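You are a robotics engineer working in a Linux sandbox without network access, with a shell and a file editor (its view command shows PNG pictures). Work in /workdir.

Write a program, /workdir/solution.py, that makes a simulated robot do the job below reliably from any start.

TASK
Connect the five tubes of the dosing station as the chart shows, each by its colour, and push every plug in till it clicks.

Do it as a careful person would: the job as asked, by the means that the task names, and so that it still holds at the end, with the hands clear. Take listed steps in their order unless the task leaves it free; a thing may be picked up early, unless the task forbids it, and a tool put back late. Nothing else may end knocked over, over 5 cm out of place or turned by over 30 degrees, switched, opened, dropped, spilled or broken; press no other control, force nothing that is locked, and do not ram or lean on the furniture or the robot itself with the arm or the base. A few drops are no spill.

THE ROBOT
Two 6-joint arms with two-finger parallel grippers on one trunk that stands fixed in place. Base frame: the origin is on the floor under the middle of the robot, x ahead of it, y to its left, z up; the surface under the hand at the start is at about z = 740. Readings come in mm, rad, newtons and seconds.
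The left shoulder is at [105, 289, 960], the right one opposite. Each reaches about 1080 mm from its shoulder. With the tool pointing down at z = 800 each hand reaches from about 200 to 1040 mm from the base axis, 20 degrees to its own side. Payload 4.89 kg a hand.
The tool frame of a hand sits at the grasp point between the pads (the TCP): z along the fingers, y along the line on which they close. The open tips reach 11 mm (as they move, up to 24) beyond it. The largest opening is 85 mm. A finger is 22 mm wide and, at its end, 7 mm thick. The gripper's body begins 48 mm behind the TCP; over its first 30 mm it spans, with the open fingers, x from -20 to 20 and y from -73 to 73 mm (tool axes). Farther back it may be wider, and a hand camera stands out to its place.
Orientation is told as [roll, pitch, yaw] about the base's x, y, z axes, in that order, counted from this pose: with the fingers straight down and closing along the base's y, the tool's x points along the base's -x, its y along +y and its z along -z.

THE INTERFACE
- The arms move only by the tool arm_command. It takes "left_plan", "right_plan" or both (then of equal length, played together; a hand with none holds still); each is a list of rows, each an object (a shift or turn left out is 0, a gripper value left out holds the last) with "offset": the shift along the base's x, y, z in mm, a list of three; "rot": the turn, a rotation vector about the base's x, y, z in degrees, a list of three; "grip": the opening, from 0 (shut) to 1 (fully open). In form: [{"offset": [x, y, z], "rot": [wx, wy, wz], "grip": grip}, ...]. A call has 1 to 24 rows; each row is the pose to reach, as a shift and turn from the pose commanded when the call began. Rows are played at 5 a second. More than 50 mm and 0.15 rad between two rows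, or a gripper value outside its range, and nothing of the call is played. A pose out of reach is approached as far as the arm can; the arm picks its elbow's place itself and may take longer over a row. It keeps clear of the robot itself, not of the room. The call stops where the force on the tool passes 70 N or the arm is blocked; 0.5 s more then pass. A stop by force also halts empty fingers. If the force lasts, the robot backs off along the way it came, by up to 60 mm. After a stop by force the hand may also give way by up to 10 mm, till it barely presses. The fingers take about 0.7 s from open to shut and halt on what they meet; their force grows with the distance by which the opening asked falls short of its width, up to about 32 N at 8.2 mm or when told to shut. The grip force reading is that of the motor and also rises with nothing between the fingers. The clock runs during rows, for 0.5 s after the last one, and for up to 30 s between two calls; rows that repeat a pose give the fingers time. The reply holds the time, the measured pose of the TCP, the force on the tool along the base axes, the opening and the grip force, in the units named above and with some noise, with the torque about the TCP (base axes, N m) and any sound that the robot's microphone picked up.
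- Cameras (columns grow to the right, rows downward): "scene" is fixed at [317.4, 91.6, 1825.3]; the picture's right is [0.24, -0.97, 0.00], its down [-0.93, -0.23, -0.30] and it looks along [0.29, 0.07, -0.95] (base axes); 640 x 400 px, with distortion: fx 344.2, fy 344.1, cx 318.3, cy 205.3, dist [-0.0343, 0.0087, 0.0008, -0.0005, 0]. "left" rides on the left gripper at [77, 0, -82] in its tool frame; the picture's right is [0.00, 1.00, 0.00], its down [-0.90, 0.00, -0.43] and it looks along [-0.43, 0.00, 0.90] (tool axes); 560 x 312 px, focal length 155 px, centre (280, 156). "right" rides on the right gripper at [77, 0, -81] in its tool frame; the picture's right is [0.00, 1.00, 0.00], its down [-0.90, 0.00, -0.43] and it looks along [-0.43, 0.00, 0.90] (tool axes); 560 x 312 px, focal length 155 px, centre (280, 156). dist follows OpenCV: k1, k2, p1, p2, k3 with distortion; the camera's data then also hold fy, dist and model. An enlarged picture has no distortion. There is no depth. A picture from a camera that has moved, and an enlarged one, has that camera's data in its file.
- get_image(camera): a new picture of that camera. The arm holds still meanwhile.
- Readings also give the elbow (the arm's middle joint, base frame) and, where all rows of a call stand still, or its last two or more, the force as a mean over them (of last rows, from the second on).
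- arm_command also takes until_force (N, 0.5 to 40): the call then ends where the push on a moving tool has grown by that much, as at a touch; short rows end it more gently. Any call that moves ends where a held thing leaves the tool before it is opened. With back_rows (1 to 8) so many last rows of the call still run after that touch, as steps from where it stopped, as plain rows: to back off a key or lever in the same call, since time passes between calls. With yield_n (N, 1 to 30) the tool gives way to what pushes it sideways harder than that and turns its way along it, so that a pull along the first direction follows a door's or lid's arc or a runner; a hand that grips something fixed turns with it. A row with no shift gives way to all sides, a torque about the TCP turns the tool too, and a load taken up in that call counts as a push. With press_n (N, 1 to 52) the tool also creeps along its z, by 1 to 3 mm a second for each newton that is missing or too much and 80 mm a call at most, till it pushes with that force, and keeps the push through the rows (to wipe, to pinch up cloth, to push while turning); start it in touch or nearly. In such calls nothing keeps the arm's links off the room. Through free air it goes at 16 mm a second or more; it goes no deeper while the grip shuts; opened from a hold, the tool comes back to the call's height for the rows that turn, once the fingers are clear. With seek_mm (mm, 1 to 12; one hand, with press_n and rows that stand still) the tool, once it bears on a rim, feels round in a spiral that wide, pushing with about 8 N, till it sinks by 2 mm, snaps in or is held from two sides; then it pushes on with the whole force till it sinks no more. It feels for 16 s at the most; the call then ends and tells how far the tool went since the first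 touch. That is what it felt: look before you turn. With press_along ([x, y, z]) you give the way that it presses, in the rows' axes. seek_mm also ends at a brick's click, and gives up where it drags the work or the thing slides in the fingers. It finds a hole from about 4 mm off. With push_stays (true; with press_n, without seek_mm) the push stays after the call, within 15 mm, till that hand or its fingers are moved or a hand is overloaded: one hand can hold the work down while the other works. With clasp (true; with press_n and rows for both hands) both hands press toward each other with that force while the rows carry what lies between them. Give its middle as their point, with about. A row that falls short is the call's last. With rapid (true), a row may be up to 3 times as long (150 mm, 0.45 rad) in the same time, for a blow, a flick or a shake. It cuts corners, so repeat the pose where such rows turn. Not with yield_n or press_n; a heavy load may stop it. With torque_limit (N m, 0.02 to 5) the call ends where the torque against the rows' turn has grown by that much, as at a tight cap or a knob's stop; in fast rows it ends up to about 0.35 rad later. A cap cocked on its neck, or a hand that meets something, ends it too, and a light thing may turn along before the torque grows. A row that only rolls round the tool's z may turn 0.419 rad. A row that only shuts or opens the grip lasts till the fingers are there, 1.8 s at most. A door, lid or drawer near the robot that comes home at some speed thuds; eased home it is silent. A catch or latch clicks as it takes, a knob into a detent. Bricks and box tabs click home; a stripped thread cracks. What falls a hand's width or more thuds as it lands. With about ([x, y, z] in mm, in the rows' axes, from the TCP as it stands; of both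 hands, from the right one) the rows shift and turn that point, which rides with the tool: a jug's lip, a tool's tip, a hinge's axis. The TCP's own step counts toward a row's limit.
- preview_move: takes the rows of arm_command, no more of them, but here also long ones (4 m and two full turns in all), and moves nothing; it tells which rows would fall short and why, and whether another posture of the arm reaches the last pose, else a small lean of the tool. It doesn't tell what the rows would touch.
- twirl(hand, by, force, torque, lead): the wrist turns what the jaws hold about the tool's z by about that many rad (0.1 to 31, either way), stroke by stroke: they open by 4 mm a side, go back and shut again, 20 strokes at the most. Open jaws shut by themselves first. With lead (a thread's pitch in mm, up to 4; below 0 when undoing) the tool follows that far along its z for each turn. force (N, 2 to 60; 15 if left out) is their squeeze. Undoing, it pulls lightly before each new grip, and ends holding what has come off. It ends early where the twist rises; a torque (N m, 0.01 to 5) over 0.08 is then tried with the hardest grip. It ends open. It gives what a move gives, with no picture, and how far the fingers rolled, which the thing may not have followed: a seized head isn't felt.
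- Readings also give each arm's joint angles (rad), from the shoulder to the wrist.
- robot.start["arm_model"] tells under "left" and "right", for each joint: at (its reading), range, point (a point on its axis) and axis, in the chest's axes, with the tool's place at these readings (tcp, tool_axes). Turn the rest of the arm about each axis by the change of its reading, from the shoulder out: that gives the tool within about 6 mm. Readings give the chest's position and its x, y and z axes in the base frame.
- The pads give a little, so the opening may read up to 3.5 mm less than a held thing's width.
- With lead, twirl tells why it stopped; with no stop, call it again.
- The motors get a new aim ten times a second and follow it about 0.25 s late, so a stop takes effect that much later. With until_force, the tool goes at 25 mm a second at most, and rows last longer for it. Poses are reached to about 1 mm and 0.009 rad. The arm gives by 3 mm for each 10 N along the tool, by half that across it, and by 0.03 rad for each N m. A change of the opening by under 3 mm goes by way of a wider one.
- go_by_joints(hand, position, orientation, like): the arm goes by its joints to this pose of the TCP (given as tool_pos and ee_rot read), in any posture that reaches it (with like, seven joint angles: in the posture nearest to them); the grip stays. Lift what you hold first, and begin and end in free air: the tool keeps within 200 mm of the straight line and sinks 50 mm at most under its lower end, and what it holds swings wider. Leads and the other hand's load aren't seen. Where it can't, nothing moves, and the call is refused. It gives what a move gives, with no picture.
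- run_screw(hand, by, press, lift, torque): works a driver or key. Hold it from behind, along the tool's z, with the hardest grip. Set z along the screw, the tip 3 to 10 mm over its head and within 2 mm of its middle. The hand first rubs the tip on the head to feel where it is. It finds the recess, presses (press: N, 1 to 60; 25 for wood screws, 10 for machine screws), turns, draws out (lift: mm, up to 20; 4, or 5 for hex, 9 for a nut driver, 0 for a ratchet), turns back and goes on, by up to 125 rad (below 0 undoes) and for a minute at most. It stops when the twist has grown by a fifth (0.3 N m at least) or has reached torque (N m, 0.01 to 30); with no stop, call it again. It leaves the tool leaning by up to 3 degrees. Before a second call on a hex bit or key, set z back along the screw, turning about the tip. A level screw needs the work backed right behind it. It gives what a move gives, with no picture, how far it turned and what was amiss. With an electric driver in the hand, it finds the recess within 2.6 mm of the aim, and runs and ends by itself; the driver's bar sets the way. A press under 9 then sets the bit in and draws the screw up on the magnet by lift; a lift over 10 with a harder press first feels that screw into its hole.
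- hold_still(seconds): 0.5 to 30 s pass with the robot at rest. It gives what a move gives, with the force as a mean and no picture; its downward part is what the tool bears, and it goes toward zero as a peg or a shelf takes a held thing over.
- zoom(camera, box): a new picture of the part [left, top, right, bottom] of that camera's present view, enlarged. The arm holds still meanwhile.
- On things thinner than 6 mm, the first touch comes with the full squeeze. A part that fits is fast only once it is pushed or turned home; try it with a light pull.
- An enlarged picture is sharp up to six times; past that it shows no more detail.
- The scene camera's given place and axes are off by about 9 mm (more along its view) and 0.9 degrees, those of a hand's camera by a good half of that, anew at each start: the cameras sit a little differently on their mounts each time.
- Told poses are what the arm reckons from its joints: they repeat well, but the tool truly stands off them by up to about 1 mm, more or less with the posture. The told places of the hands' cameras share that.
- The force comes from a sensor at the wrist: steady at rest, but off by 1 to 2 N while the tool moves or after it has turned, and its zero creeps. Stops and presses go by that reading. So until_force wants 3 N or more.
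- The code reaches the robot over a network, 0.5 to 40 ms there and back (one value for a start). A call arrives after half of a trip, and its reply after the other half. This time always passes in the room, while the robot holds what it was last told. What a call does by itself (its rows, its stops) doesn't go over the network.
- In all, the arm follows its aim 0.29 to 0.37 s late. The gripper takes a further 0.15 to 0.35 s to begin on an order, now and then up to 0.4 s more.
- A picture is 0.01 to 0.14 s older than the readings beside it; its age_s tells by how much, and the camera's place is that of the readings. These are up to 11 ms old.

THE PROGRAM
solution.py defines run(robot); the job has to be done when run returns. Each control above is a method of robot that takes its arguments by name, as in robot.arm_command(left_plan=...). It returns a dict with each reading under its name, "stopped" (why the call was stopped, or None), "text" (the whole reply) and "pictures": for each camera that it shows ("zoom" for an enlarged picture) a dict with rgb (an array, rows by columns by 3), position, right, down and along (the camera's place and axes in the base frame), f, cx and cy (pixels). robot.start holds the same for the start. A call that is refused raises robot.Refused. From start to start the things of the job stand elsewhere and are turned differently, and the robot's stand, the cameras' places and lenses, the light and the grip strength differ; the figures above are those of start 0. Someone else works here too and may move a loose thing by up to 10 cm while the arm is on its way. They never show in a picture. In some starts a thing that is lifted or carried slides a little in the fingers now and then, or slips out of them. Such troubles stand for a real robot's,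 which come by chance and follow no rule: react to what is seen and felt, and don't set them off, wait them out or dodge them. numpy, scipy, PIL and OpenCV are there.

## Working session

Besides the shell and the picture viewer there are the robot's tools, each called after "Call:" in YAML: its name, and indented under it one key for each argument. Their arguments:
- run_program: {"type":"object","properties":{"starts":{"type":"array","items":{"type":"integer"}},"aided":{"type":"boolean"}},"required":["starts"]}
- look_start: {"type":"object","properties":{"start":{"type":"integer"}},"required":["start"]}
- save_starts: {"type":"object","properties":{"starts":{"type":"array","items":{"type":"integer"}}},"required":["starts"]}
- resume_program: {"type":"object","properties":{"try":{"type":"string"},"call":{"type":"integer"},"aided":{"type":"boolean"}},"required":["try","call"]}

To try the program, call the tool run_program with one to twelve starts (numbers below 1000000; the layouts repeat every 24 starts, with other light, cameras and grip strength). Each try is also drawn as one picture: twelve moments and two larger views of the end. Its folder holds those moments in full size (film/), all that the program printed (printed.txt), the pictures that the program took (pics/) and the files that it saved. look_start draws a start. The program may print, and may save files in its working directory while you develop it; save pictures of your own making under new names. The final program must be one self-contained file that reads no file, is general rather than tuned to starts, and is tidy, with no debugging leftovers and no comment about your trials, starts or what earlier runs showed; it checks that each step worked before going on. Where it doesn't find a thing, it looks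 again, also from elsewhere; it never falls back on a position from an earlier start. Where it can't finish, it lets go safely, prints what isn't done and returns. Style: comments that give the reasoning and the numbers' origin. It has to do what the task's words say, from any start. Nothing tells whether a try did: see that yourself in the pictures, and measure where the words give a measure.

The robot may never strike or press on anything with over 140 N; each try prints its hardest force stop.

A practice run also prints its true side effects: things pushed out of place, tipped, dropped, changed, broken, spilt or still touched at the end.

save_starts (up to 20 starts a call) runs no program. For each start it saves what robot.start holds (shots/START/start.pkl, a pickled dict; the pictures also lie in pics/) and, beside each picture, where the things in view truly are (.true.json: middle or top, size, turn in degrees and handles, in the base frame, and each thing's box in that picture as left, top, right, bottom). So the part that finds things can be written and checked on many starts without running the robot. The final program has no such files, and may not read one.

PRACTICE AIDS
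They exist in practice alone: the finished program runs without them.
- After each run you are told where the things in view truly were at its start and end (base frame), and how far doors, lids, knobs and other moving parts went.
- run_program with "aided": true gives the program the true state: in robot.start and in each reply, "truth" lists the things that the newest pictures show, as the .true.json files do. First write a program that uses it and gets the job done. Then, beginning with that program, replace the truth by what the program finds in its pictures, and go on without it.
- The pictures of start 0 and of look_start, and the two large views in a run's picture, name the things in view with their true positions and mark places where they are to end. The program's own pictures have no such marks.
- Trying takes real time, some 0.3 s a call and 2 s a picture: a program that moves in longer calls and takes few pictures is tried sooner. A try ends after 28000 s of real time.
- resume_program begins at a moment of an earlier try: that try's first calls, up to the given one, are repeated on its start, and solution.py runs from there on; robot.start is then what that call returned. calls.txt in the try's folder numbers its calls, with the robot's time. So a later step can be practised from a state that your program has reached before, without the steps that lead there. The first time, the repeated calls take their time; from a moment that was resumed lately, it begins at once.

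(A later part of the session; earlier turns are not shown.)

View /workdir/v/a.png

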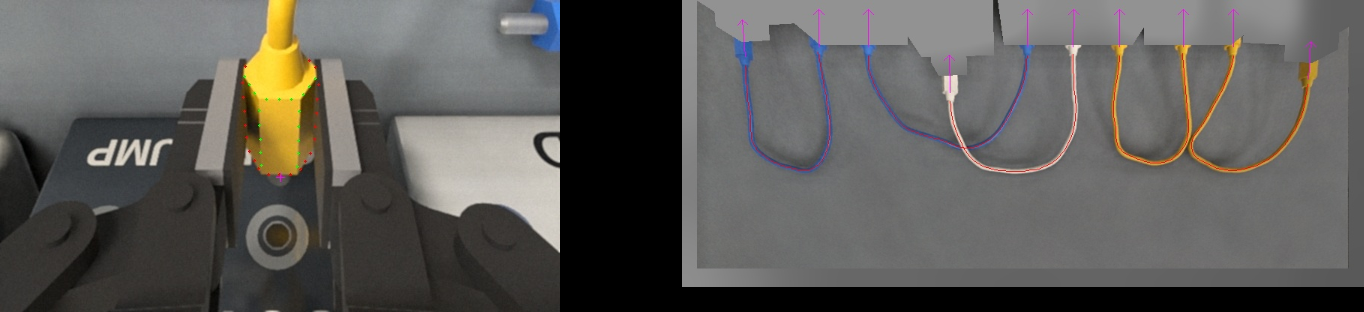

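```bash
cd /workdir; wc -l src/*.py; cat build.py; cat ed.py; cat src/00_head.py src/10_geom.py src/20_holes.py
```

```text
   67 src/00_head.py
  142 src/10_geom.py
   48 src/20_holes.py
  149 src/25_station.py
  272 src/30_table.py
   32 src/32_survey.py
   99 src/35_fit.py
  155 src/40_hand.py
  212 src/45_plugging.py
   90 src/50_setup.py
  154 src/55_plan.py
  125 src/60_job.py
 1545 total
import glob,sys,re
final='final' in sys.argv
parts=[open(f).read().rstrip('\n') for f in sorted(glob.glob('/workdir/src/*.py'))]
if not final: parts.insert(1,open('/workdir/dbg_run.py').read()+'\n\n'+open('/workdir/dbg.py').read())
parts+=[open(a).read() for a in sys.argv[1:] if a.endswith('.py')]
s='\n\n\n'.join(parts)+'\n'
if final: s=''.join(l for l in s.splitlines(True) if not l.rstrip().endswith('#DBG'))
compile(s,'solution.py','exec'); open('/workdir/solution.py','w').write(s); print(len(s.splitlines()),'lines')
def sub(f,a,b):
    f='/workdir/src/'+f; s=open(f).read(); assert s.count(a)==1,(f,a,s.count(a)); open(f,'w').write(s.replace(a,b))
def between(f,a,b,new):
    f='/workdir/src/'+f; s=open(f).read(); i=s.index(a); j=s.index(b,i) if b else len(s); open(f,'w').write(s[:i]+new+s[j:])
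"""Connects the five tubes of the dosing station.

The hand cameras find the station and are calibrated on the sockets of its feed unit. Then one
plug after the other is gripped, carried to its socket and pushed in till it clicks. The table is
looked over anew before each plug, since moving one tube moves others. A plug that the fingers
can't get at is first pulled to a free place by its tube. Lengths are in mm, angles in degrees.
"""
import itertools
from collections import Counter
from contextlib import suppress
from dataclasses import dataclass, replace

import cv2
import numpy as np
from scipy import ndimage
from scipy.optimize import least_squares
from scipy.spatial.transform import Rotation

# The station's make. Sizes were measured by triangulation in calibrated pictures.
TABLE_Z = 740.0
SOCKET_Z = TABLE_Z + 50
HOLE_R = 4.2
RING_Z, RING_R = TABLE_Z + 112, 33.0    # the coloured ring on each pump
RING_BACK = 92.0                        # how far the ring's middle lies behind the pump's face
BLOCK, BLOCK_HALF = 40.0, 16.0          # a can's socket sits in a block that stands out from it
WALL_GAP = 23.0                         # from the table's left edge to the wall
# The units from left to right: name, kind, usual place left of the row's middle, width, height,
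# and the sockets with their places left of the unit's middle.
UNITS = (
    ('DEV can', 'can', 345, 95, 221, {'OUT': 0}),
    ('DEV pump', 'pump', 220, 115, 104, {'IN': 30, 'OUT': -30}),
    ('WATER can', 'can', 95, 95, 221, {'OUT': 0}),
    ('FEED', 'feed', -58, 172, 104, {'DEV': 56, 'RINSE': 0, 'GUM': -56}),
    ('GUM pump', 'pump', -221, 115, 104, {'OUT': 30, 'IN': -30}),
    ('GUM can', 'can', -345, 95, 221, {'OUT': 0}),
)
# The chart on the wall: a tube's colour, its left socket and its right socket.
BLUE, WHITE, YELLOW = COLOURS = range(3)
COLOUR_NAMES = ('blue', 'white', 'yellow')
CHART = (
    (BLUE, 'DEV can OUT', 'DEV pump IN'),
    (BLUE, 'DEV pump OUT', 'FEED DEV'),
    (WHITE, 'WATER can OUT', 'FEED RINSE'),
    (YELLOW, 'FEED GUM', 'GUM pump OUT'),
    (YELLOW, 'GUM pump IN', 'GUM can OUT'),
)

# A plug is a six-sided body with a nozzle in front and a boot behind. Places along it count from
# the body's middle.
BODY_HALF, BODY_R, NOZZLE_END, BOOT_END = 15.0, 9.3, 30.0, 26.0
PLUG_Z = TABLE_Z + 8.1                  # the axis of a plug that lies on one of its flats
TUBE_R, TUBE_LENGTH = 3.1, 329.0        # the length from boot to boot
TRACE_STEP = 5.0

# The hands, in the tool's axes. The camera's mount is as given, less the error found at each start.
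FINGER_TIP, FINGER_HALF, FINGER_THICK = 24.0, 11.0, 7.0
CAMERA_PLACE = np.array([77.2, 0.0, -81.7])
CAMERA_AXES = np.array([[0, 1, 0], [-0.9026, 0, -0.4305], [-0.4305, 0, 0.9026]]).T
CAMERA_F, CAMERA_SIZE = 155.1, np.array([560.0, 312.0])
FULL_OPENING = 85.0

# The arms, from robot.start['arm_model']: the left one's upright axis at the shoulder's height,
# the way from the TCP to the wrist, the wrist's link, and its distance from the arm's plane.
ARM_BASE = np.array([60.0, 420.0, 960.0])
WRIST_BACK, WRIST_LINK, WRIST_ASIDE = 242.0, 100.0, 134.0
ARM_REACH = 795.0                       # links of 425 and 392, not quite stretched
WRIST_TURN = 165.0                      # the last joint's range is 175 either way
UP = np.array([0., 0., 1.])
TOOL_DOWN = np.diag([-1., 1., -1.])     # the tool's axes at roll = pitch = yaw = 0


def norm(v):
    return np.linalg.norm(v, axis=-1)


def unit(v):
    return v / norm(v)[..., None]


def lack(value, wanted):
    return np.maximum(wanted - value, 0)


def heading(deg, pitch=0.0):
    """Unit vector at this angle from the base's x, pitched up by so many degrees."""
    a, p = np.broadcast_arrays(np.radians(deg), np.radians(pitch))
    return np.stack([np.cos(a) * np.cos(p), np.sin(a) * np.cos(p), np.sin(p)], -1)


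def angle_of(v):
    return np.degrees(np.arctan2(v[..., 1], v[..., 0]))


def wrap(deg):
    return (deg + 180.0) % 360.0 - 180.0


def tool_axes(pose):
    """A pose is the TCP's x, y, z and the hand's yaw, tilt and roll; also takes rows of poses.

    The hand faces along yaw, leans back by tilt and, about the facing line, to the right by roll.
    """
    angles = np.asarray(pose, float)[..., [3, 5, 4]] * [1, 1, -1]
    return Rotation.from_euler('ZXY', angles, degrees=True).as_matrix() @ TOOL_DOWN


def pose_with(in_tool, at, yaw, tilt, roll=0.0):
    """The pose that puts a point of the tool at a place."""
    pose = np.stack(np.broadcast_arrays(*np.asarray(at, float).T, yaw, tilt, roll), -1)
    return shifted(pose, -tool_axes(pose) @ in_tool)


def shifted(pose, by):
    return pose + np.concatenate([by, np.zeros_like(by)], -1)


def backed(pose, by):
    """The pose drawn back along the fingers."""
    return shifted(pose, -np.asarray(by)[..., None] * tool_axes(pose)[..., 2])


def in_steps(poses, length, angle):
    """The poses along straight lines between the given ones, from the first step on."""
    steps = []
    for a, b in zip(poses, poses[1:]):
        count = np.ceil(max(np.linalg.norm((b - a)[:3]) / length, np.abs(b - a)[3:].sum() / angle, 1))
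        steps += [a + (b - a) * (k + 1) / count for k in range(int(count))]
    return np.array(steps)


def camera_pose(tcp, tool, fix):
    axes = tool @ CAMERA_AXES
    return tcp + tool @ CAMERA_PLACE + axes @ fix[3:], axes @ Rotation.from_rotvec(fix[:3]).as_matrix()


class View:
    """A hand camera's picture; fix is the mount's error (turn and shift in the camera's axes).

    The camera's place is reckoned from the TCP's reading, so that what is seen and where the
    fingers go share the arm's own error.
    """

    def __init__(self, picture, tcp, fix):
        self.rgb = np.asarray(picture['rgb'], np.float32)
        self.f = float(picture['f'])
        # The given centre counts from the picture's edge, OpenCV from the first pixel's middle.
        self.centre = np.array([picture['cx'], picture['cy']], float) - 0.5
        u, _, vt = np.linalg.svd(np.array([picture[k] for k in ('right', 'down', 'along')], float).T)
        self.tcp, self.tool = np.array(tcp, float), u @ vt @ CAMERA_AXES.T
        self.correct(fix)

    def correct(self, fix):
        self.place, self.axes = camera_pose(self.tcp, self.tool, fix)

    def project(self, points):
        q = (np.asarray(points, float) - self.place) @ self.axes
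        return self.centre + self.f * q[..., :2] / np.maximum(q[..., 2:], 1e-3)

    def ray(self, pixel):
        xy = (np.asarray(pixel, float) - self.centre) / self.f
        return unit(np.concatenate([xy, np.ones_like(xy[..., :1])], -1) @ self.axes.T)

    def at_height(self, point, z):
        """The point at height z that looks the same as the given one."""
        d = np.asarray(point, float) - self.place
        return self.place + d * (z - self.place[2]) / np.minimum(d[..., 2:], -1e-3)

    def sees(self, points, margin=0):
        uv = self.project(points)
        size = np.array(self.rgb.shape[1::-1]) - 1
        return np.all((uv >= margin) & (uv <= size - margin), -1)

    def before_fingers(self, points):
        """The fingers fill the picture's lower part; what lies above their tips is never hidden."""
        tip = self.tcp + self.tool @ [FINGER_HALF, 0, FINGER_TIP]
        return self.project(points)[..., 1] < self.project(tip)[1]

    def relative(self, station):
        """The picture divided by the table's colour in it."""
        rows, columns = np.mgrid[0:self.rgb.shape[0]:4, 0:self.rgb.shape[1]:4]
        points = self.at_height(self.place + self.ray(np.stack([columns, rows], -1)), TABLE_Z)
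        table = station.on_table(points, 5) & (points[..., 0] < station.face_x()) & self.before_fingers(points)
        pixels = self.rgb[rows, columns] + 8
        return (self.rgb + 8) / np.median(pixels[table] if table.sum() > 50 else pixels.reshape(-1, 3), 0)

    def sample(self, points, image=None):
        """The picture's values at a two-dimensional array of points in space."""
        uv = np.clip(self.project(points), -9, 9999).astype(np.float32)
        return cv2.remap(self.rgb if image is None else image, uv[..., 0], uv[..., 1],
                         cv2.INTER_LINEAR, borderMode=cv2.BORDER_REPLICATE)


def grid(origin, down, across, rows, columns):
    return (np.asarray(origin, float) + np.arange(rows)[:, None, None] * np.asarray(down, float)
            + np.arange(columns)[None, :, None] * np.asarray(across, float))


def peaks(score, size, floor, most):
    """Row and column of the highest local maxima."""
    rows, columns = np.nonzero((score == ndimage.maximum_filter(score, size)) & (score > floor))
    best = np.argsort(-score[rows, columns])[:most]
    return list(zip(rows[best], columns[best]))


def peak_index(values):
    """Where each row has its maximum, to a fraction of a sample, and that maximum."""
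    k = np.clip(np.argmax(values, 1), 1, values.shape[1] - 2)
    a, b, c = (values[np.arange(len(k)), k + j] for j in (-1, 0, 1))
    return k + np.clip(0.5 * (a - c) / np.minimum(a - 2 * b + c, -1e-9), -1, 1), b
def find_holes(view, near, yaw, across, along):
    """Socket holes seen within so many mm (sideways, up and down) of a point on a face.

    A socket is a black disc in a lighter ring. Gives each one's middle on the face's plane.
    """
    step, rim = 0.5, 11
    side = heading(yaw + 90)
    rows, columns = int(2 * (along + rim) / step), int(2 * (across + rim) / step)
    points = grid(near - UP * (along + rim) - side * (across + rim), UP * step, side * step, rows, columns)
    grey = np.log(view.rgb.mean(2) + 12)
    face = view.sample(points, grey)
    y, x = np.mgrid[-20:21, -20:21] * step
    r, sector = np.hypot(x, y), ((np.arctan2(y, x) / np.pi + 1) * 4).astype(int) % 8

    def mean_over(mask):
        return cv2.filter2D(face, -1, (mask / mask.sum()).astype(np.float32))

    score = np.min([mean_over((r > 4.5) & (r < 9) & (sector == k)) for k in range(8)], 0) - mean_over(r < 3)
    score[~view.sees(points, 4)] = 0
    edge = int(rim / step)
    score = np.pad(score[edge:-edge, edge:-edge], edge)
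    holes = [fit_hole(view, grey, points[at], side) for at in peaks(score, 13, 0.1, 12)]
    return [hole for hole in holes if hole is not None]


def fit_hole(view, grey, middle, side):
    """Fits a circle to the black disc's edge; None if it is no round disc of a socket's size."""
    angles = np.linspace(0, 2 * np.pi, 36, endpoint=False)
    spokes = np.stack([np.cos(angles), np.sin(angles)], 1)
    radii = np.arange(1.5, 6.6, 0.125)
    plane = np.array([side, UP])
    for _ in range(3):
        profile = view.sample(middle + (spokes @ plane)[:, None] * radii[:, None], grey)
        index, _ = peak_index(ndimage.gaussian_filter1d(profile, 2, axis=1, order=1, mode='nearest'))
        found = radii[0] + 0.125 * index
        terms = np.column_stack([spokes, np.ones(len(angles))])
        weight = np.ones(len(angles))
        for _ in range(4):
            fit = np.linalg.lstsq(terms * weight[:, None], found * weight, rcond=None)[0]
            miss = np.abs(found - terms @ fit)
            weight = 1 / np.sqrt(1 + (miss / 0.2) ** 2)
        middle = middle + fit[:2] @ plane
    inside = profile[:, radii < fit[2] - 1.2]
    is_dark = inside.size > 0 and np.exp(inside.mean()) - 12 < 70
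    print('      hole', middle.round(1), 'r %.2f miss %.2f dark %.0f' % (fit[2], np.percentile(miss, 80), np.exp(inside.mean()) - 12)) if VERBOSE else 0  #DBG
    if is_dark and abs(fit[2] / HOLE_R - 1) < 0.25 and np.percentile(miss, 80) < 0.35:
        return middle
    return None
```

```bash
cd /workdir; cat src/25_station.py
```

```text
@dataclass
class Unit:
    """A can, a pump or the feed unit. All stand loose; place is the middle of the sockets' face."""
    name: str
    kind: str
    width: float
    height: float
    sockets: dict
    place: np.ndarray
    yaw: float = 0.0

    @property
    def axes(self):
        return np.array([heading(self.yaw), heading(self.yaw + 90), UP]).T

    def point(self, back, left, z):
        return self.place + self.axes @ [back, left, z - SOCKET_Z]

    def boxes(self):
        """Middle and half size of the boxes that it fills; all units are 160 mm deep."""
        front = BLOCK if self.kind == 'can' else 0.0
        boxes = [(self.point((front + 160) / 2, 0, TABLE_Z + self.height / 2),
                  np.array([160 - front, self.width, self.height]) / 2)]
        if self.kind == 'can':
            boxes.append((self.point(BLOCK / 2, 0, SOCKET_Z), np.array([BLOCK / 2, BLOCK_HALF, BLOCK_HALF])))
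        return boxes


class Station:
    """The units, the table's edges and the wall that runs along the table's left edge."""

    def __init__(self, middle):
        self.units = {name: Unit(name, kind, width, height, sockets, np.array([middle[0], middle[1] + left, SOCKET_Z]))
                      for name, kind, left, width, height, sockets in UNITS}
        # By the station's make; measure_edges() puts in what is seen.
        self.front, self.left, self.right = middle[0] - 310, middle[1] + 450, middle[1] - 440
        self.seated = set()     # the sockets that hold their plug

    def unit_of(self, socket):
        return self.units[socket.rsplit(' ', 1)[0]]

    def hole(self, socket):
        name, port = socket.rsplit(' ', 1)
        return self.units[name].point(0, self.units[name].sockets[port], SOCKET_Z)

    def seated_plug(self, socket):
        colour = next(link[0] for link in CHART if socket in link)
        yaw = self.unit_of(socket).yaw
        return Plug(colour, self.hole(socket) - heading(yaw) * BODY_HALF, yaw, score=1.0, socket=socket)

    def links(self, colour, plugged):
        """The chart's pairs of sockets of this colour of which so many hold their plug."""
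        return [link[1:] for link in CHART if link[0] == colour and len(self.seated.intersection(link)) == plugged]

    def face_x(self):
        return float(np.median([unit.place[0] for unit in self.units.values()]))

    def on_table(self, points, margin):
        x, y = points[..., 0], points[..., 1]
        return ((x > self.front + margin) & (x < self.face_x() + 70)
                & (y > self.right + margin) & (y < self.left - margin))

    def box_corners(self):
        signs = np.array(list(itertools.product((-1, 1), repeat=3)))
        return [middle + signs * (half + 1.5) @ unit.axes.T
                for unit in self.units.values() for middle, half in unit.boxes()]

    def distance(self, points):
        """Each point's distance from the nearest unit or from the wall, below 0 inside them."""
        nearest = self.left + WALL_GAP - points[..., 1]
        for unit in self.units.values():
            for middle, half in unit.boxes():
                over = np.abs((points - middle) @ unit.axes) - half
                nearest = np.minimum(nearest, np.linalg.norm(np.maximum(over, 0), axis=-1) + np.minimum(over.max(-1), 0))
        return nearest

    def measure_edges(self, views):
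        """Takes each edge of the table where its colour ends, within 70 mm of the expected place."""
        middle = (self.left + self.right) / 2
        strips = {'front': ([self.front + 70, middle - 300], [-1, 0, 0], [0, 3, 0], 200),
                  'left': ([self.front + 60, self.left - 70], [0, 1, 0], [2, 0, 0], 100),
                  'right': ([self.front + 60, self.right + 70], [0, -1, 0], [2, 0, 0], 100)}
        for name, (start, outward, along, count) in strips.items():
            points = grid([*start, TABLE_Z], outward, along, 140, count)
            colours = np.full((*points.shape[:2], 3), np.nan)
            for view in views:
                seen = view.sees(points, 1) & view.before_fingers(points)
                colours[seen] = np.log(view.sample(points, view.relative(self)))[seen]
            rows = np.flatnonzero(np.isfinite(colours[..., 0]).sum(1) > count / 4)
            if len(rows) > 30:
                profile = np.nanmedian(colours[rows], 1)
                # The table is bluish grey; floor, wall and the table's wooden rim are all warmer.
                # So is a yellow tube along the edge, but the table's colour comes back behind it.
                warmth = ndimage.median_filter(profile[:, 0] - profile[:, 2], 31, mode='nearest')
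                warming = ndimage.gaussian_filter1d(warmth, 2, order=1, mode='nearest')
                if warming.max() > 0.012:
                    first = np.argmax(warming > 0.5 * warming.max())
                    row = rows[first + np.argmax(warming[first:first + 6])]
                    setattr(self, name, float(points[row, 0, 0 if name == 'front' else 1]))


def find_pump_rings(view):
    """The middle of the row of sockets from the blue and the yellow ring on the pumps, or None."""
    step = 3.0
    points = grid([view.place[0] + 100, view.place[1] - 550, RING_Z], [step, 0, 0], [0, step, 0], 180, 370)
    colours = view.sample(points) + 8
    seen = view.sees(points, 1)
    shares = colour_shares(colours / np.median(colours[seen], 0)) * seen[..., None]
    y, x = np.mgrid[-16:17, -16:17] * step
    r, quarter = np.hypot(x, y), (x > 0) * 2 + (y > 0)

    def rings(layer):
        def mean_over(mask):
            return cv2.filter2D(layer, -1, (mask / mask.sum()).astype(np.float32))
        score = np.min([mean_over((np.abs(r - RING_R) < 5) & (quarter == k)) for k in range(4)], 0) - mean_over(r < 15)
        return [(score[at], points[at]) for at in peaks(score, 11, 0.12, 4)]

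    apart = UNITS[1][2] - UNITS[4][2]
    pairs = [(a[0] + b[0], a[1], b[1]) for a in rings(shares[..., BLUE]) for b in rings(shares[..., YELLOW])
             if abs(a[1][1] - b[1][1] - apart) < 50 and abs(a[1][0] - b[1][0]) < 120]
    if not pairs:
        return None
    _, blue, yellow = max(pairs, key=lambda pair: pair[0])
    log('rings', pairs)  #DBG
    # A unit can stand forward of the rail behind the row but not beyond it.
    return np.array([max(blue[0], yellow[0]) - RING_BACK, (blue[1] + yellow[1]) / 2])


def can_yaw(can, views):
    """The turn at which the edges of a can's socket block and of its foot fit the pictures best."""
    top, foot, half = SOCKET_Z + BLOCK_HALF, TABLE_Z + 3, BLOCK_HALF
    edges = [((1.5, -12, top - 0.5), (1.5, 12, top - 0.5), 1.5), ((BLOCK, -12, top), (BLOCK, 12, top), 2),
             ((5, half - 0.5, top), (36, half - 0.5, top), 1), ((5, 0.5 - half, top), (36, 0.5 - half, top), 1),
             ((BLOCK + 2, -36, foot), (BLOCK + 2, 36, foot), 4)]
    yaws = np.arange(-30, 30.1, 0.5)
    votes = np.zeros(len(yaws))
    for view in views:
        colours = np.log(view.rgb + 12)
        for start, end, slack in edges:
            strength = []
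            for yaw in yaws:
                a, b = (replace(can, yaw=yaw).point(*p) for p in (start, end))
                normal = unit(np.cross(b - a, a - view.place))
                strip = view.sample(grid(a - normal * (slack + 0.6), normal * 0.3, (b - a) / 23,
                                         int(2 * (slack + 0.6) / 0.3) + 1, 24), colours)
                # The median along the edge is deaf to a tube that crosses it.
                strength.append(np.linalg.norm(np.median(strip[3:] - strip[:-3], 1), axis=1).max())
            votes += np.array(strength) / (max(strength) + 0.15)
    return float(yaws[np.argmax(ndimage.gaussian_filter1d(votes, 2))])
```

```bash
cd /workdir; cat src/30_table.py src/32_survey.py
```

```text
def ramp(values, low, high):
    return np.clip((values - low) / (high - low), 0, 1)


def colour_shares(relative):
    """How blue, white and yellow each pixel is, from its colour divided by the table's.

    Dividing takes out the camera's cast and brightness. Against the table, the log of blue over
    red is about 1.1 for blue tubes and -1.7 for yellow ones; white ones are 1.5 times as bright.
    """
    q = np.log(np.maximum(relative, 0.02))
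    blueness = q[..., 2] - q[..., 0]
    return np.stack([ramp(blueness, 0.25, 0.7), ramp(np.minimum(q[..., 0], q[..., 2]), 0.08, 0.3),
                     ramp(-blueness, 0.5, 1.1)], -1).astype(np.float32)


@dataclass(eq=False)
class Plug:
    colour: int
    middle: np.ndarray
    yaw: float
    pitch: float = 0.0
    roll: float = 0.0
    score: float = 0.0
    socket: str = None      # set for a plug that is seated

    @property
    def axis(self):
        return heading(self.yaw, self.pitch)

    @property
    def axes(self):
        return Rotation.from_euler('ZYX', [self.yaw, -self.pitch, self.roll], degrees=True).as_matrix()

    def at(self, along):
        return self.middle + self.axis * along

    def moved(self, turn, shift):
        yaw, dip, roll = Rotation.from_matrix(turn @ self.axes).as_euler('ZYX', degrees=True)
        return replace(self, middle=turn @ self.middle + shift, yaw=yaw, pitch=-dip, roll=roll)


@dataclass(eq=False)
class Tube:
    """A tube's middle line in steps of TRACE_STEP from its first plug; the last may be unseen."""
    colour: int
    path: np.ndarray
    plugs: list
    cost: float
    cover: float = 0.0      # about how many other tubes lie across it
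    lead: float = np.inf    # how much less it costs than giving its first plug another partner

    @property
    def anchor(self):
        """The last plug, if it is seated."""
        return self.plugs[1] if self.plugs[1] and self.plugs[1].socket else None

    def reversed(self):
        return replace(self, path=self.path[::-1], plugs=self.plugs[::-1])

    def spheres(self):
        """Rows of middle and radius that fill the tube and its plugs."""
        parts = ((-21, 5), (-9, BODY_R), (0, BODY_R), (9, BODY_R), (21, 3.5), (27, 3.5))
        return np.array([[*point, TUBE_R] for point in self.path]
                        + [[*plug.at(along), r] for plug in self.plugs if plug for along, r in parts])


class TableMap:
    """The table from above at 1 mm a cell, from pictures taken at one place."""

    def __init__(self, views, station):
        self.eye = views[0]
        self.seated = [station.seated_plug(socket) for socket in station.seated]
        self.origin = np.array([station.front - 20, station.right - 10, PLUG_Z])
        rows, columns = int(station.face_x() - station.front + 80), int(station.left - station.right + 20)
        points = grid(self.origin, [1, 0, 0], [0, 1, 0], rows, columns)
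        self.bare = station.on_table(self.eye.at_height(points, TABLE_Z), 3).astype(np.uint8)
        for corners in station.box_corners():
            hull = cv2.convexHull(np.round(self.cell(corners)[:, ::-1]).astype(np.int32))
            cv2.fillConvexPoly(self.bare, hull, 0)
        total, weights = np.zeros((rows, columns, 3), np.float32), np.zeros((rows, columns), np.float32)
        for view in views:
            seen = view.sees(points, 1) & view.before_fingers(points)
            weight = cv2.distanceTransform(np.pad(seen, 1).astype(np.uint8), cv2.DIST_L2, 3)[1:-1, 1:-1] ** 2
            total += (view.sample(points) + 8) * weight[..., None]
            weights += weight
        self.known = (self.bare > 0) & (weights > 0)
        self.relative = total / np.maximum(weights, 1e-6)[..., None]
        self.relative /= np.median(self.relative[self.known], 0)
        self.relative[~self.known] = 1
        self.relative /= self.shading()[..., None]
        self.shares = colour_shares(self.relative) * self.known[..., None]
        self.filled = cv2.GaussianBlur(self.shares.max(2), (0, 0), 0.8) > 0.5

    def shading(self):
        """The table's own brightness from place to place; tubes are too thin to change a median."""
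        small = self.relative[::4, ::4, 1].copy()
        nearest = ndimage.distance_transform_edt(~self.known[::4, ::4], return_distances=False, return_indices=True)
        small = cv2.GaussianBlur(ndimage.median_filter(small[tuple(nearest)], 25, mode='reflect'), (0, 0), 3)
        return cv2.resize(np.clip(small, 0.75, 1.4), self.known.shape[::-1])

    def cell(self, points):
        return (self.eye.at_height(points, PLUG_Z) - self.origin)[..., :2]

    def read(self, layer, points, outside=0):
        cells = np.moveaxis(self.cell(points), -1, 0)
        return ndimage.map_coordinates(np.asarray(layer, np.float32), cells, order=1, cval=outside)

    def find_plugs(self, colour):
        """Loose plugs of a colour: a filled oblong with a tube at one end and none at the other."""
        own = self.shares[..., colour]
        # Where another colour lies on top, this one may well be beneath.
        maybe = np.maximum(own, 0.75 * np.delete(self.shares, colour, 2).max(2))
        along, across = np.mgrid[-36:37, -16:17].reshape(2, -1)
        side = np.abs(across)
        parts = {'body': (np.abs(along) <= 13) & (side <= 7),
                 'boot': (along <= -17) & (side <= np.where(along < -26, 1, 3)),
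                 'front': (along >= 20) & (along <= 28) & (side <= 8),
                 'shoulders': (along <= -21) & (along >= -28) & (side >= 7) & (side <= 9),
                 'left': (np.abs(along) <= 14) & (across >= 13),
                 'right': (np.abs(along) <= 14) & (across <= -13)}

        def rate(poses):
            cos, sin = np.cos(np.radians(poses[:, 2:])), np.sin(np.radians(poses[:, 2:]))
            rows, columns = poses[:, :1] + along * cos - across * sin, poses[:, 1:2] + along * sin + across * cos
            is_own, may_be = (cv2.remap(layer, columns.astype(np.float32), rows.astype(np.float32), cv2.INTER_LINEAR)
                              for layer in (own, maybe))
            mean = {name: is_own[:, part].mean(1) for name, part in parts.items()}
            body = 0.7 * may_be[:, parts['body']].mean(1) + 0.3 * mean['body']
            return (2 * body - 1 + 0.4 * (may_be[:, parts['boot']].mean(1) - 1) - 0.7 * mean['front']
                    - 0.3 * mean['shoulders'] - 0.2 * (mean['left'] + mean['right']))

        found = []
        coarse = np.array(list(itertools.product(range(-9, 10, 3), range(-9, 10, 3), range(0, 360, 15))), float)
        fine = np.array(list(itertools.product((-1, 0, 1), (-1, 0, 1), (-3, 0, 3))), float)
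        # Blurred like this, a plug comes to 0.9 and a single tube to 0.45.
        for cell in peaks(cv2.GaussianBlur(own, (0, 0), 5), 13, 0.52, 24):
            poses = coarse + [*cell, 0]
            for scale in (1.5, 1.5, 1, 1, 0.5, 0.5, 0):
                scores = rate(poses)
                poses = poses[np.argmax(scores)] + fine * scale
            found.append(Plug(colour, self.origin + [*poses[0, :2], 0], wrap(poses[0, 2]), score=scores.max()))
        plugs = []
        for plug in sorted(found, key=lambda p: -p.score):
            known = [p for p in plugs + self.seated if p.colour == colour]
            if plug.score > 0.35 and all(norm(self.cell(plug.middle) - self.cell(p.middle)) > (24 if p.socket else 15)
                                         for p in known):
                plugs.append(plug)
        return plugs

    def ridge(self, colour, known_tubes):
        """1 on the middle line of a new tube of this colour, less where one may be hidden."""
        own, other = (cv2.GaussianBlur(layer, (0, 0), 1.8)
                      for layer in (self.shares[..., colour], np.delete(self.shares, colour, 2).max(2)))
        ridge = np.where(self.known, np.clip(own / 0.9 + 0.6 * other, 0, 1), 0.3)
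        return np.where(self.drawn(known_tubes, 0), np.minimum(ridge, 0.5), ridge).astype(np.float32)

    def drawn(self, tubes, margin):
        """The cells that these tubes cover."""
        cells = np.zeros(self.known.shape, np.uint8)
        for tube in tubes:
            lines = [(tube.path, TUBE_R)]
            for plug in filter(None, tube.plugs):
                lines += [([plug.at(-BOOT_END), plug.at(NOZZLE_END)], 4), ([plug.at(-10), plug.at(10)], BODY_R)]
            for points, r in lines:
                line = np.round(self.cell(points)[:, ::-1]).astype(np.int32)
                cv2.polylines(cells, [line], False, 1, round(2 * (r + margin)))
        return cells > 0

    def trace(self, start, ends, ridge):
        """Follows the tube from a plug by a beam search over smooth lines.

        Gives the best Tube to each of the other plugs that a line reaches, by its index, and under
        None the best one that ends unseen.
        """
        turns = np.radians([-16, -9, -4, 0, 4, 9, 16])
        offsets = np.array(list(itertools.product((-2, 0, 2), np.radians([-10, 0, 10]))))
        place = start.at(-BOOT_END) + offsets[:, :1] * heading(start.yaw + 90)
        course, cost = np.radians(start.yaw + 180) + offsets[:, 1], 0.1 * np.count_nonzero(offsets, 1)
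        history, best = [(place, None)], {}
        is_loop = start.socket and start not in ends

        def offer(key, total, index):
            if key not in best or total < best[key][0]:
                best[key] = total, len(history) - 1, index

        for step in range(1, int((TUBE_LENGTH + 50) / TRACE_STEP)):
            length = step * TRACE_STEP
            parent = np.repeat(np.arange(len(cost)), len(turns))
            turn = np.tile(turns, len(cost))
            course = course[parent] + turn
            place = place[parent] + TRACE_STEP * np.stack([np.cos(course), np.sin(course), 0 * course], 1)
            # From a socket the tube sinks to the table over about 240 mm; a finished one stays in the air.
            sunk = ramp(min(length, TUBE_LENGTH - length) if is_loop else length, 0, 240 if start.socket else 40)
            place[:, 2] = start.middle[2] + (TABLE_Z + TUBE_R + 1 - start.middle[2]) * sunk ** 2 * (3 - 2 * sunk)
            cost = cost[parent] + 2 * (1 - self.read(ridge, place, 0.3)) + 0.5 * (turn / turns[-1]) ** 2
            order = np.argsort(cost)
            order = order[cost[order] < cost[order[0]] + 30]
            bins = (np.round(place[order, 0] / 2.5) * 1e7 + np.round(place[order, 1] / 2.5) * 1e3
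                    + np.round(course[order] % (2 * np.pi) / 0.12))
            keep = order[np.sort(np.unique(bins, return_index=True)[1])[:3000]]
            place, course, cost = place[keep], course[keep], cost[keep]
            history.append((place, parent[keep]))
            # The tubes' known length tells the right pairing where two of a colour cross.
            misfit = ((length - TUBE_LENGTH) / 12) ** 2
            for key, end in enumerate(ends):
                gap = np.linalg.norm((place - end.at(-BOOT_END))[:, :2], axis=1)
                near = np.flatnonzero((gap < 6) & (np.cos(course - np.radians(end.yaw)) > 0.75))
                if end is not start and (is_loop or not end.socket) and len(near):
                    total = cost[near] + 0.2 * gap[near] + misfit
                    offer(key, total.min(), near[np.argmin(total)])
            if length <= TUBE_LENGTH:
                # A line may end early where it leaves what is seen, as over the table's edge.
                rest = (TUBE_LENGTH - length) / TRACE_STEP
                unseen = (self.read(self.known, place) < 0.5) & (length > 60)
                total = cost + rest * np.where(unseen, 0.4, 1.2)
                offer(None, total.min(), np.argmin(total))
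        tubes = {}
        for key, (total, step, index) in best.items():
            path = []
            for places, parents in history[step::-1]:
                path.append(places[index])
                index = None if parents is None else parents[index]
            tubes[key] = Tube(start.colour, np.array(path[::-1]), [start, None if key is None else ends[key]], total)
        return tubes

    def find_tubes(self, colour, count, seated, loops):
        """The likeliest set of so many tubes of a colour; seated are the plugs of half-done ones."""
        ends = seated + self.find_plugs(colour)[:2 * count + 2]
        ridge = self.ridge(colour, loops)
        options = []
        for first, start in enumerate(ends):
            for last, tube in self.trace(start, ends, ridge).items():
                doubt = sum(30 if plug is None else 25 * (1 - plug.score) for plug in tube.plugs)
                options.append((tube.cost + doubt, {first, last} - {None}, tube))
        sets = []
        for number in range(count + 1):
            for chosen in itertools.combinations(options, number):
                used = [index for _, indices, _ in chosen for index in indices]
                if len(used) == len(set(used)) and set(range(len(seated))) <= set(used):
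                    # Two lines along one tube would explain it twice.
                    twice = sum(share_of_path(a[2], b[2]) for a, b in itertools.combinations(chosen, 2))
                    total = sum(option[0] for option in chosen) + 90 * (count - number) + 80 * twice
                    sets.append((total, [option[2] for option in chosen]))
        least, best = min(sets, key=lambda pair: pair[0])
        for tube in best:
            tube.lead = min((total - least for total, tubes in sets
                             if all(set(other.plugs) != set(tube.plugs) for other in tubes)), default=np.inf)
        # A line without an end is apt to stray onto another tube, so it is traced again with those known.
        whole = [tube for tube in best if tube.plugs[1]]
        ridge = self.ridge(colour, loops + whole)
        return whole + [self.trace(tube.plugs[0], tube.plugs[:1], ridge)[None] for tube in best if not tube.plugs[1]]

    def count_cover(self, tubes):
        """Notes for each tube how many others lie on it; for equal colours that can't be seen."""
        for tube in tubes:
            line = np.vstack([[plug.at(u) for u in (-20, -10, 0, 10)] for plug in tube.plugs if plug] + [tube.path])
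            for colour in COLOURS:
                if colour != tube.colour:
                    hidden = self.read(self.shares[..., colour] - self.shares[..., tube.colour], line)
                    tube.cover += float(hidden.max() > 0.6)
            tube.cover += sum(0.5 for other in tubes if other is not tube and other.colour == tube.colour
                              and gaps_between(tube.path, other.path).min() < 4.5)


def gaps_between(points, others):
    """Each point's distance in plan from the nearest of the others."""
    return np.linalg.norm(points[:, None, :2] - others[None, :, :2], axis=2).min(1)


def share_of_path(tube, other):
    return max(np.mean(gaps_between(a.path, b.path) < 3) for a, b in ((tube, other), (other, tube)))
class Survey:
    """The tubes that are still to connect, the finished loops, and all that is in the fingers' way."""

    def __init__(self, views, station):
        self.table = table = TableMap(views, station)
        self.tubes, self.loops = [], []
        for colour in COLOURS:
            loops = []
            for link in station.links(colour, 2):
                first, last = map(station.seated_plug, link)
                traced = table.trace(first, [last], table.ridge(colour, loops))
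                loops += [traced[0]] if 0 in traced else []
            anchors = [station.seated_plug(socket) for link in station.links(colour, 1)
                       for socket in station.seated.intersection(link)]
            count = len(anchors) + len(station.links(colour, 0))
            self.tubes += table.find_tubes(colour, count, anchors, loops) if count else []
            self.loops += loops
        table.count_cover(self.tubes)
        unexplained = ndimage.binary_opening(table.filled & ~table.drawn(self.tubes + self.loops, 3), np.ones((3, 3)))
        cells = 3 * np.argwhere(unexplained[::3, ::3])
        self.clutter = np.column_stack([table.origin[:2] + cells, np.tile([PLUG_Z, 1.5], (len(cells), 1))])

    def obstacles(self, tube):
        """Spheres that fill everything but this tube; each tube's end may come first."""
        others = [other for other in self.tubes + self.loops if set(other.plugs) != set(tube.plugs)]
        return np.vstack([self.clutter] + [other.spheres() for other in others])

    def doubtful(self):
        """The sockets that should hold a plug, but from which no tube is seen to come."""
        table = self.table
        return [plug.socket for plug in table.seated
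                if table.read(table.ridge(plug.colour, []), [plug.at(-u) for u in range(20, 45, 3)]).mean() < 0.4]
```

```bash
cd /workdir; cat src/35_fit.py src/40_hand.py
```

```text
def plug_outline(plug, view):
    """Marks on the visible edges of a plug's body, in the plug's axes.

    Gives each mark's place, its edge's direction, whether that borders on the background, and the
    part it is on: -1 for the rear, 0 for the sides, 1 for the front.
    """
    eye = plug.axes.T @ (view.place - plug.middle)
    corners = np.radians(np.arange(7) * 60.0)
    ring = BODY_R * np.stack([np.zeros(7), np.cos(corners), np.sin(corners)], 1)
    normals = unit(ring[:-1] + ring[1:])
    faces = normals @ eye > BODY_R * 0.866 + 0.06 * np.linalg.norm(eye)
    marks = []
    for k in range(6):
        if faces[k] or faces[k - 1]:
            marks += [(ring[k] + [u, 0, 0], [1.0, 0, 0], faces[k] != faces[k - 1], 0) for u in (-11, -5.5, 0, 5.5, 11)]
        for end in (-1, 1):
            cap = end * eye[0] > BODY_HALF + 0.06 * np.linalg.norm(eye)
            if faces[k] or cap:
                edge = ring[k + 1] - ring[k]
                marks += [(ring[k] + edge * part + [end * BODY_HALF, 0, 0], edge / BODY_R, faces[k] != cap, end)
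                          for part in (0.2, 0.5, 0.8)]
    points, directions, outer, parts = (np.array(column) for column in zip(*marks))
    # The boot hides some of the outline or lies right behind it.
    boot = np.array([[-u, 0, 0] for u in np.arange(BODY_HALF, BOOT_END + 12, 2)])
    off_ray = np.linalg.norm(np.cross(boot[None] - eye, unit(points - eye)[:, None]), axis=2)
    keep = ~outer | (off_ray > np.linspace(7.2, 4.2, len(boot))).all(1)
    return points[keep], directions[keep], outer[keep], parts[keep]


def fit_plug(prior, sigmas, changes, reaches, views, station):
    """Fits the body's edges to the pictures, from several starts; the best fit is returned.

    sigmas tell how far the prior may be off: along, to the left, up, in yaw, pitch and roll.
    changes hold, by these six places, the values to start from. Each round seeks edges within its
    reach: beyond 2 mm the colour's outline, else any sharp edge. The score is the share of the
    edges that were found where they should be.
    """
    layers = []
    for view in views:
        relative = view.relative(station)
        layers.append((colour_shares(relative)[..., prior.colour].copy(), np.sqrt(relative)))
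    sigmas, frame = np.array(sigmas, float), prior.axes

    def placed(x):
        turn = Rotation.from_euler('ZYX', [x[3], -x[4], x[5]], degrees=True).as_matrix()
        return prior.middle + frame @ x[:3], frame @ turn

    def edges_near(plug, view, share, colours, reach):
        local, directions, outer, parts = plug_outline(plug, view)
        points, directions = plug.middle + local @ plug.axes.T, directions @ plug.axes.T
        normals = unit(np.cross(directions, points - view.place))
        normals *= np.sign(np.sum(normals * (points - plug.middle), 1))[:, None]
        steps, pitch = np.linspace(-reach - 1.5, reach + 1.5, 41, retstep=True)
        lines = [points[:, None] + directions[:, None] * shift + normals[:, None] * steps[:, None]
                 for shift in (-1, 0, 1)]
        if reach > 2:
            values = -np.mean([view.sample(line, share) for line in lines], 0)
            slope = ndimage.gaussian_filter1d(values, 0.6 / pitch, axis=1, order=1, mode='nearest') * outer[:, None]
        else:
            values = np.mean([view.sample(line, colours) for line in lines], 0)
            slope = ndimage.gaussian_filter1d(values, 0.3 / pitch, axis=1, order=1, mode='nearest')
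            slope = 2 * np.linalg.norm(slope, axis=2)
        # An edge is a peak of the slope; a shadow's soft border is steep all along.
        slope = (slope - np.median(slope, 1, keepdims=True)) / pitch
        is_peak = slope == ndimage.maximum_filter1d(slope, 3, axis=1)
        chosen = np.argmax(np.clip(slope, 0, 0.8) * is_peak * np.exp(-0.5 * (steps / reach) ** 2), 1)
        index, height = peak_index(np.where(np.abs(np.arange(41) - chosen[:, None]) <= 1, slope, -9))
        strength = ramp(height, 0.04, 0.3) * view.sees(points, 3) * (np.abs(index - 20) < 18)
        return local, normals, points + normals * (steps[0] + index * pitch)[:, None], strength, parts

    def misses(x, local, normals, seen):
        middle, axes = placed(x)
        return np.sum((middle + local @ axes.T - seen) * normals, 1)

    best = None
    for x in np.array(list(itertools.product(*(changes.get(k, [0]) for k in range(6)))), float):
        for reach in reaches:
            plug = Plug(prior.colour, x[:3], *x[3:]).moved(frame, prior.middle)
            found = [edges_near(plug, view, *layer, reach) for view, layer in zip(views, layers)]
            *marks, strength, parts = map(np.concatenate, zip(*found))
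            miss = misses(x, *marks)
            slopes = np.stack([misses(x + 0.1 * e, *marks) - miss for e in np.eye(6)], 1) / 0.1
            step = np.zeros(6)
            for scale in (1.0, 0.5, 0.25):
                # Neighbouring marks err together, so each counts as if it were good to 0.5 mm.
                weight = strength / (1 + ((miss + slopes @ step) / (scale * reach)) ** 2) / 0.5 ** 2
                step = np.linalg.solve(slopes.T * weight @ slopes + np.diag(sigmas ** -2),
                                       -slopes.T * weight @ miss - x * sigmas ** -2)
            x = x + step
        plug = Plug(prior.colour, x[:3], *x[3:]).moved(frame, prior.middle)
        # The rear half is the part that the fingers don't shade.
        top = plug.middle + grid([-14, -3, 0], [2, 0, 0], [0, 2, 0], 8, 4) @ frame.T + UP * 8
        filled = np.mean([view.sample(top, layer[0]).mean() for view, layer in zip(views, layers)])
        agreed = strength * (np.abs(misses(x, *marks)) < 0.35)
        plug.score = float(np.mean([agreed[parts == part].mean() for part in (-1, 0, 1)]) * min(1, filled / 0.5))
        merit = plug.score - 0.015 * np.sum((x / sigmas) ** 2)
        if best is None or merit > best[0]:
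            best = merit, plug
    return best[1]
class Trouble(Exception):
    """A step didn't work; what was done so far stands."""


class Misplaced(Trouble):
    """The unit that comes with this has to be looked for again."""


def hand_spheres(opening):
    """Middles and radii of spheres that fill the gripper, its camera and the wrist behind it."""
    half = opening / 2
    one_side = [(5, half + 2, 18, 6), (-5, half + 2, 18, 6), (0, half + 9, -2, 11), (0, half + 15, -20, 14),
                (0, half / 2 + 34, -46, 16), (0, 53, -72, 18)]
    spheres = np.array(one_side + [(x, -y, z, r) for x, y, z, r in one_side] + [
        (0, 0, -100, 42), (0, 0, -140, 42), (0, 0, -190, 42), (0, 0, -WRIST_BACK, 58),
        (-43, 0, -98, 18), (-43, 0, -116, 18), (77, 0, -95, 26)], float)
    return spheres[:, :3], spheres[:, 3]


class Hand:
    """One arm with its gripper and camera."""

    def __init__(self, robot, name):
        self.robot, self.name = robot, name
        self.side = 1 if name == 'left' else -1
        self.fix = np.zeros(6)
        self.held = None        # the plug between the fingers, in the tool's axes
        self.note(robot.start)

    def note(self, reply):
        self.tcp = np.array(reply[self.name + '_tool_pos'], float)
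        turn = Rotation.from_euler('xyz', reply[self.name + '_ee_rot'])
        self.tool = turn.as_matrix() @ TOOL_DOWN
        yaw, roll, lean = turn.as_euler('ZXY', degrees=True)
        self.pose = self.unwound(np.array([*self.tcp, yaw, -lean, roll]))
        self.force = np.array(reply[self.name + '_ft_force'], float)
        self.opening = float(reply[self.name + '_opening'])

    def hold(self, plug):
        self.held = plug.moved(self.tool.T, -self.tool.T @ self.tcp)

    def plug(self):
        return self.held.moved(self.tool, self.tcp)

    def arm(self, poses):
        """The direction of the arm's plane, and the joint at the forearm's end with its cap."""
        along_tool = tool_axes(poses)[..., 2]
        wrist = poses[..., :3] - WRIST_BACK * along_tool
        x, y, _ = np.moveaxis(wrist - ARM_BASE * [1, self.side, 1], -1, 0)
        plane = np.arctan2(y, x) + self.side * np.arcsin(WRIST_ASIDE / np.maximum(np.hypot(x, y), WRIST_ASIDE))
        normal = np.stack([-np.sin(plane), np.cos(plane), 0 * plane], -1)
        joint = wrist - WRIST_LINK * unit(np.cross(along_tool, normal))
        return np.degrees(plane), joint + self.side * WRIST_ASIDE * normal, joint + self.side * 147 * normal

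    def unwound(self, poses):
        """The same poses with their yaw counted the way that the wrist can turn."""
        poses = np.array(poses, float)
        plane = self.arm(poses)[0]
        poses[..., 3] = plane + wrap(poses[..., 3] - plane)
        return poses

    def clearance(self, poses, opening, station, with_plug=False):
        """How far hand and wrist stay from the units and the wall; -100 where out of reach."""
        poses = np.atleast_2d(poses)
        plane, joint, cap = self.arm(poses)
        middles, radii = hand_spheres(opening)
        if with_plug and self.held:
            middles, radii = np.vstack([middles, self.held.at(NOZZLE_END - 4)]), np.append(radii, 4)
        points = poses[:, None, :3] + np.einsum('nij,kj->nki', tool_axes(poses), middles)
        room = (station.distance(np.concatenate([points, cap[:, None]], 1)) - [*radii, 40]).min(1)
        reached = ((np.linalg.norm(joint - ARM_BASE * [1, self.side, 1], axis=1) < ARM_REACH)
                   & (np.abs(poses[:, 3] - plane) < WRIST_TURN))
        return np.where(reached, room, -100)

    def command(self, rows, **options):
        try:
            reply = self.robot.arm_command(**{self.name + '_plan': rows}, **options)
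        except self.robot.Refused as why:
            raise Trouble('a move was refused: %s' % why) from why
        self.note(reply)
        log('    %s %d rows' % (self.name, len(rows)), options, 't', reply['t'], self.pose.round(1), 'F', self.force, 'w', self.opening, reply['stopped'] or '', reply.get('heard') or '')  #DBG
        return reply

    def follow(self, poses, opening=None, step=45.0, **options):
        """Goes through the poses on straight lines. Gives why it stopped, or None."""
        # A row may be 50 mm and 8.6 degrees long; the rest is for the arm's lag at a call's end.
        steps = in_steps([self.pose, *poses], step, 7.5)
        for first in range(0, len(steps), 24):
            if np.linalg.norm(steps[first, :3] - self.tcp) > 50:
                return 'fell short'
            rows = [{'offset': (pose[:3] - self.tcp).tolist(),
                     'rot': Rotation.from_matrix(tool_axes(pose) @ self.tool.T).as_rotvec(degrees=True).tolist(),
                     **({} if opening is None else {'grip': opening / FULL_OPENING})}
                    for pose in steps[first:first + 24]]
            stopped = self.command(rows, **options)['stopped']
            if stopped:
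                return stopped
        miss = np.abs(self.pose - steps[-1])
        return 'fell short' if miss[:3].max() > 8 or miss[3:].max() > 4 else None

    def push(self, way, step, **options):
        """Shifts the aim in rows of about step mm, whatever the arm has given under load."""
        count = int(np.clip(np.ceil(np.linalg.norm(way) / step), 1, 24))
        return self.command([{'offset': (np.asarray(way) * (k + 1) / count).tolist()} for k in range(count)], **options)

    def grip(self, opening):
        self.command([{'grip': opening / FULL_OPENING}] * 2)

    def look(self, point, times):
        """A picture enlarged so many times about a point in space."""
        place, axes = camera_pose(self.tcp, self.tool, self.fix)
        x, y, depth = (point - place) @ axes
        half = CAMERA_SIZE / 2 / times
        middle = np.clip(CAMERA_SIZE / 2 + CAMERA_F * np.array([x, y]) / max(depth, 1), half, CAMERA_SIZE - half)
        return self.zoom([*(middle - half), *(middle + half)])

    def zoom(self, box):
        picture = self.robot.zoom(camera=self.name, box=[float(edge) for edge in box])['pictures']['zoom']
        return View(picture, self.tcp, self.fix)

    def route(self, goal, opening, station, lowest, fits=None):
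        """Poses that lead to the goal clear of the units and the wall, crossing no lower than lowest.

        The hand rises, backs away as far as need be, turns on its way and comes down again. fits
        may tell how many mm a line of poses has to spare in some other respect.
        """
        ends = [self.pose, goal]
        needed = min(10.0, self.clearance(ends, opening, station, True).min() - 1)
        heights = [max(lowest - pose[2], 0) * UP for pose in ends]
        detours = [np.array(d, float) for d in itertools.product((0, -40, -100), (0, -50, -130), (0, 60, 200))]
        options = sorted(itertools.product(detours, repeat=2), key=lambda pair: np.linalg.norm(pair, axis=1).sum())
        best = None
        for pair in options:
            # At the top the hand stands right over the start and the goal, lest it sweep the table.
            over = [shifted(pose, height) for pose, height in zip(ends, heights)]
            poses = [over[0], shifted(over[0], pair[0]), shifted(over[1], pair[1]), over[1], goal]
            line = in_steps([self.pose, *poses], 15, 8)
            spare = self.clearance(line, opening, station, True).min() - needed
            if fits:
                spare = min(spare, fits(line))
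            if best is None or spare > best[0]:
                best = spare, poses
            if spare >= 0:
                break
        if best[0] + needed < min(needed, 0) - 3:
            raise Trouble('no free way for the %s hand' % self.name)
        poses = [self.pose, *best[1]]
        return [b for a, b in zip(poses, poses[1:]) if np.abs(b - a).max() > 0.01] or [goal]

    def travel(self, goal, station, opening=None):
        """Takes the empty hand to a pose; on the way its tips stay 60 mm over the seated plugs."""
        widest = max(self.opening, opening or 0)
        poses = self.route(self.unwound(goal), widest, station, SOCKET_Z + 70 + FINGER_TIP)
        if self.follow(poses, opening):
            raise Trouble('the %s hand was stopped on its way' % self.name)
```

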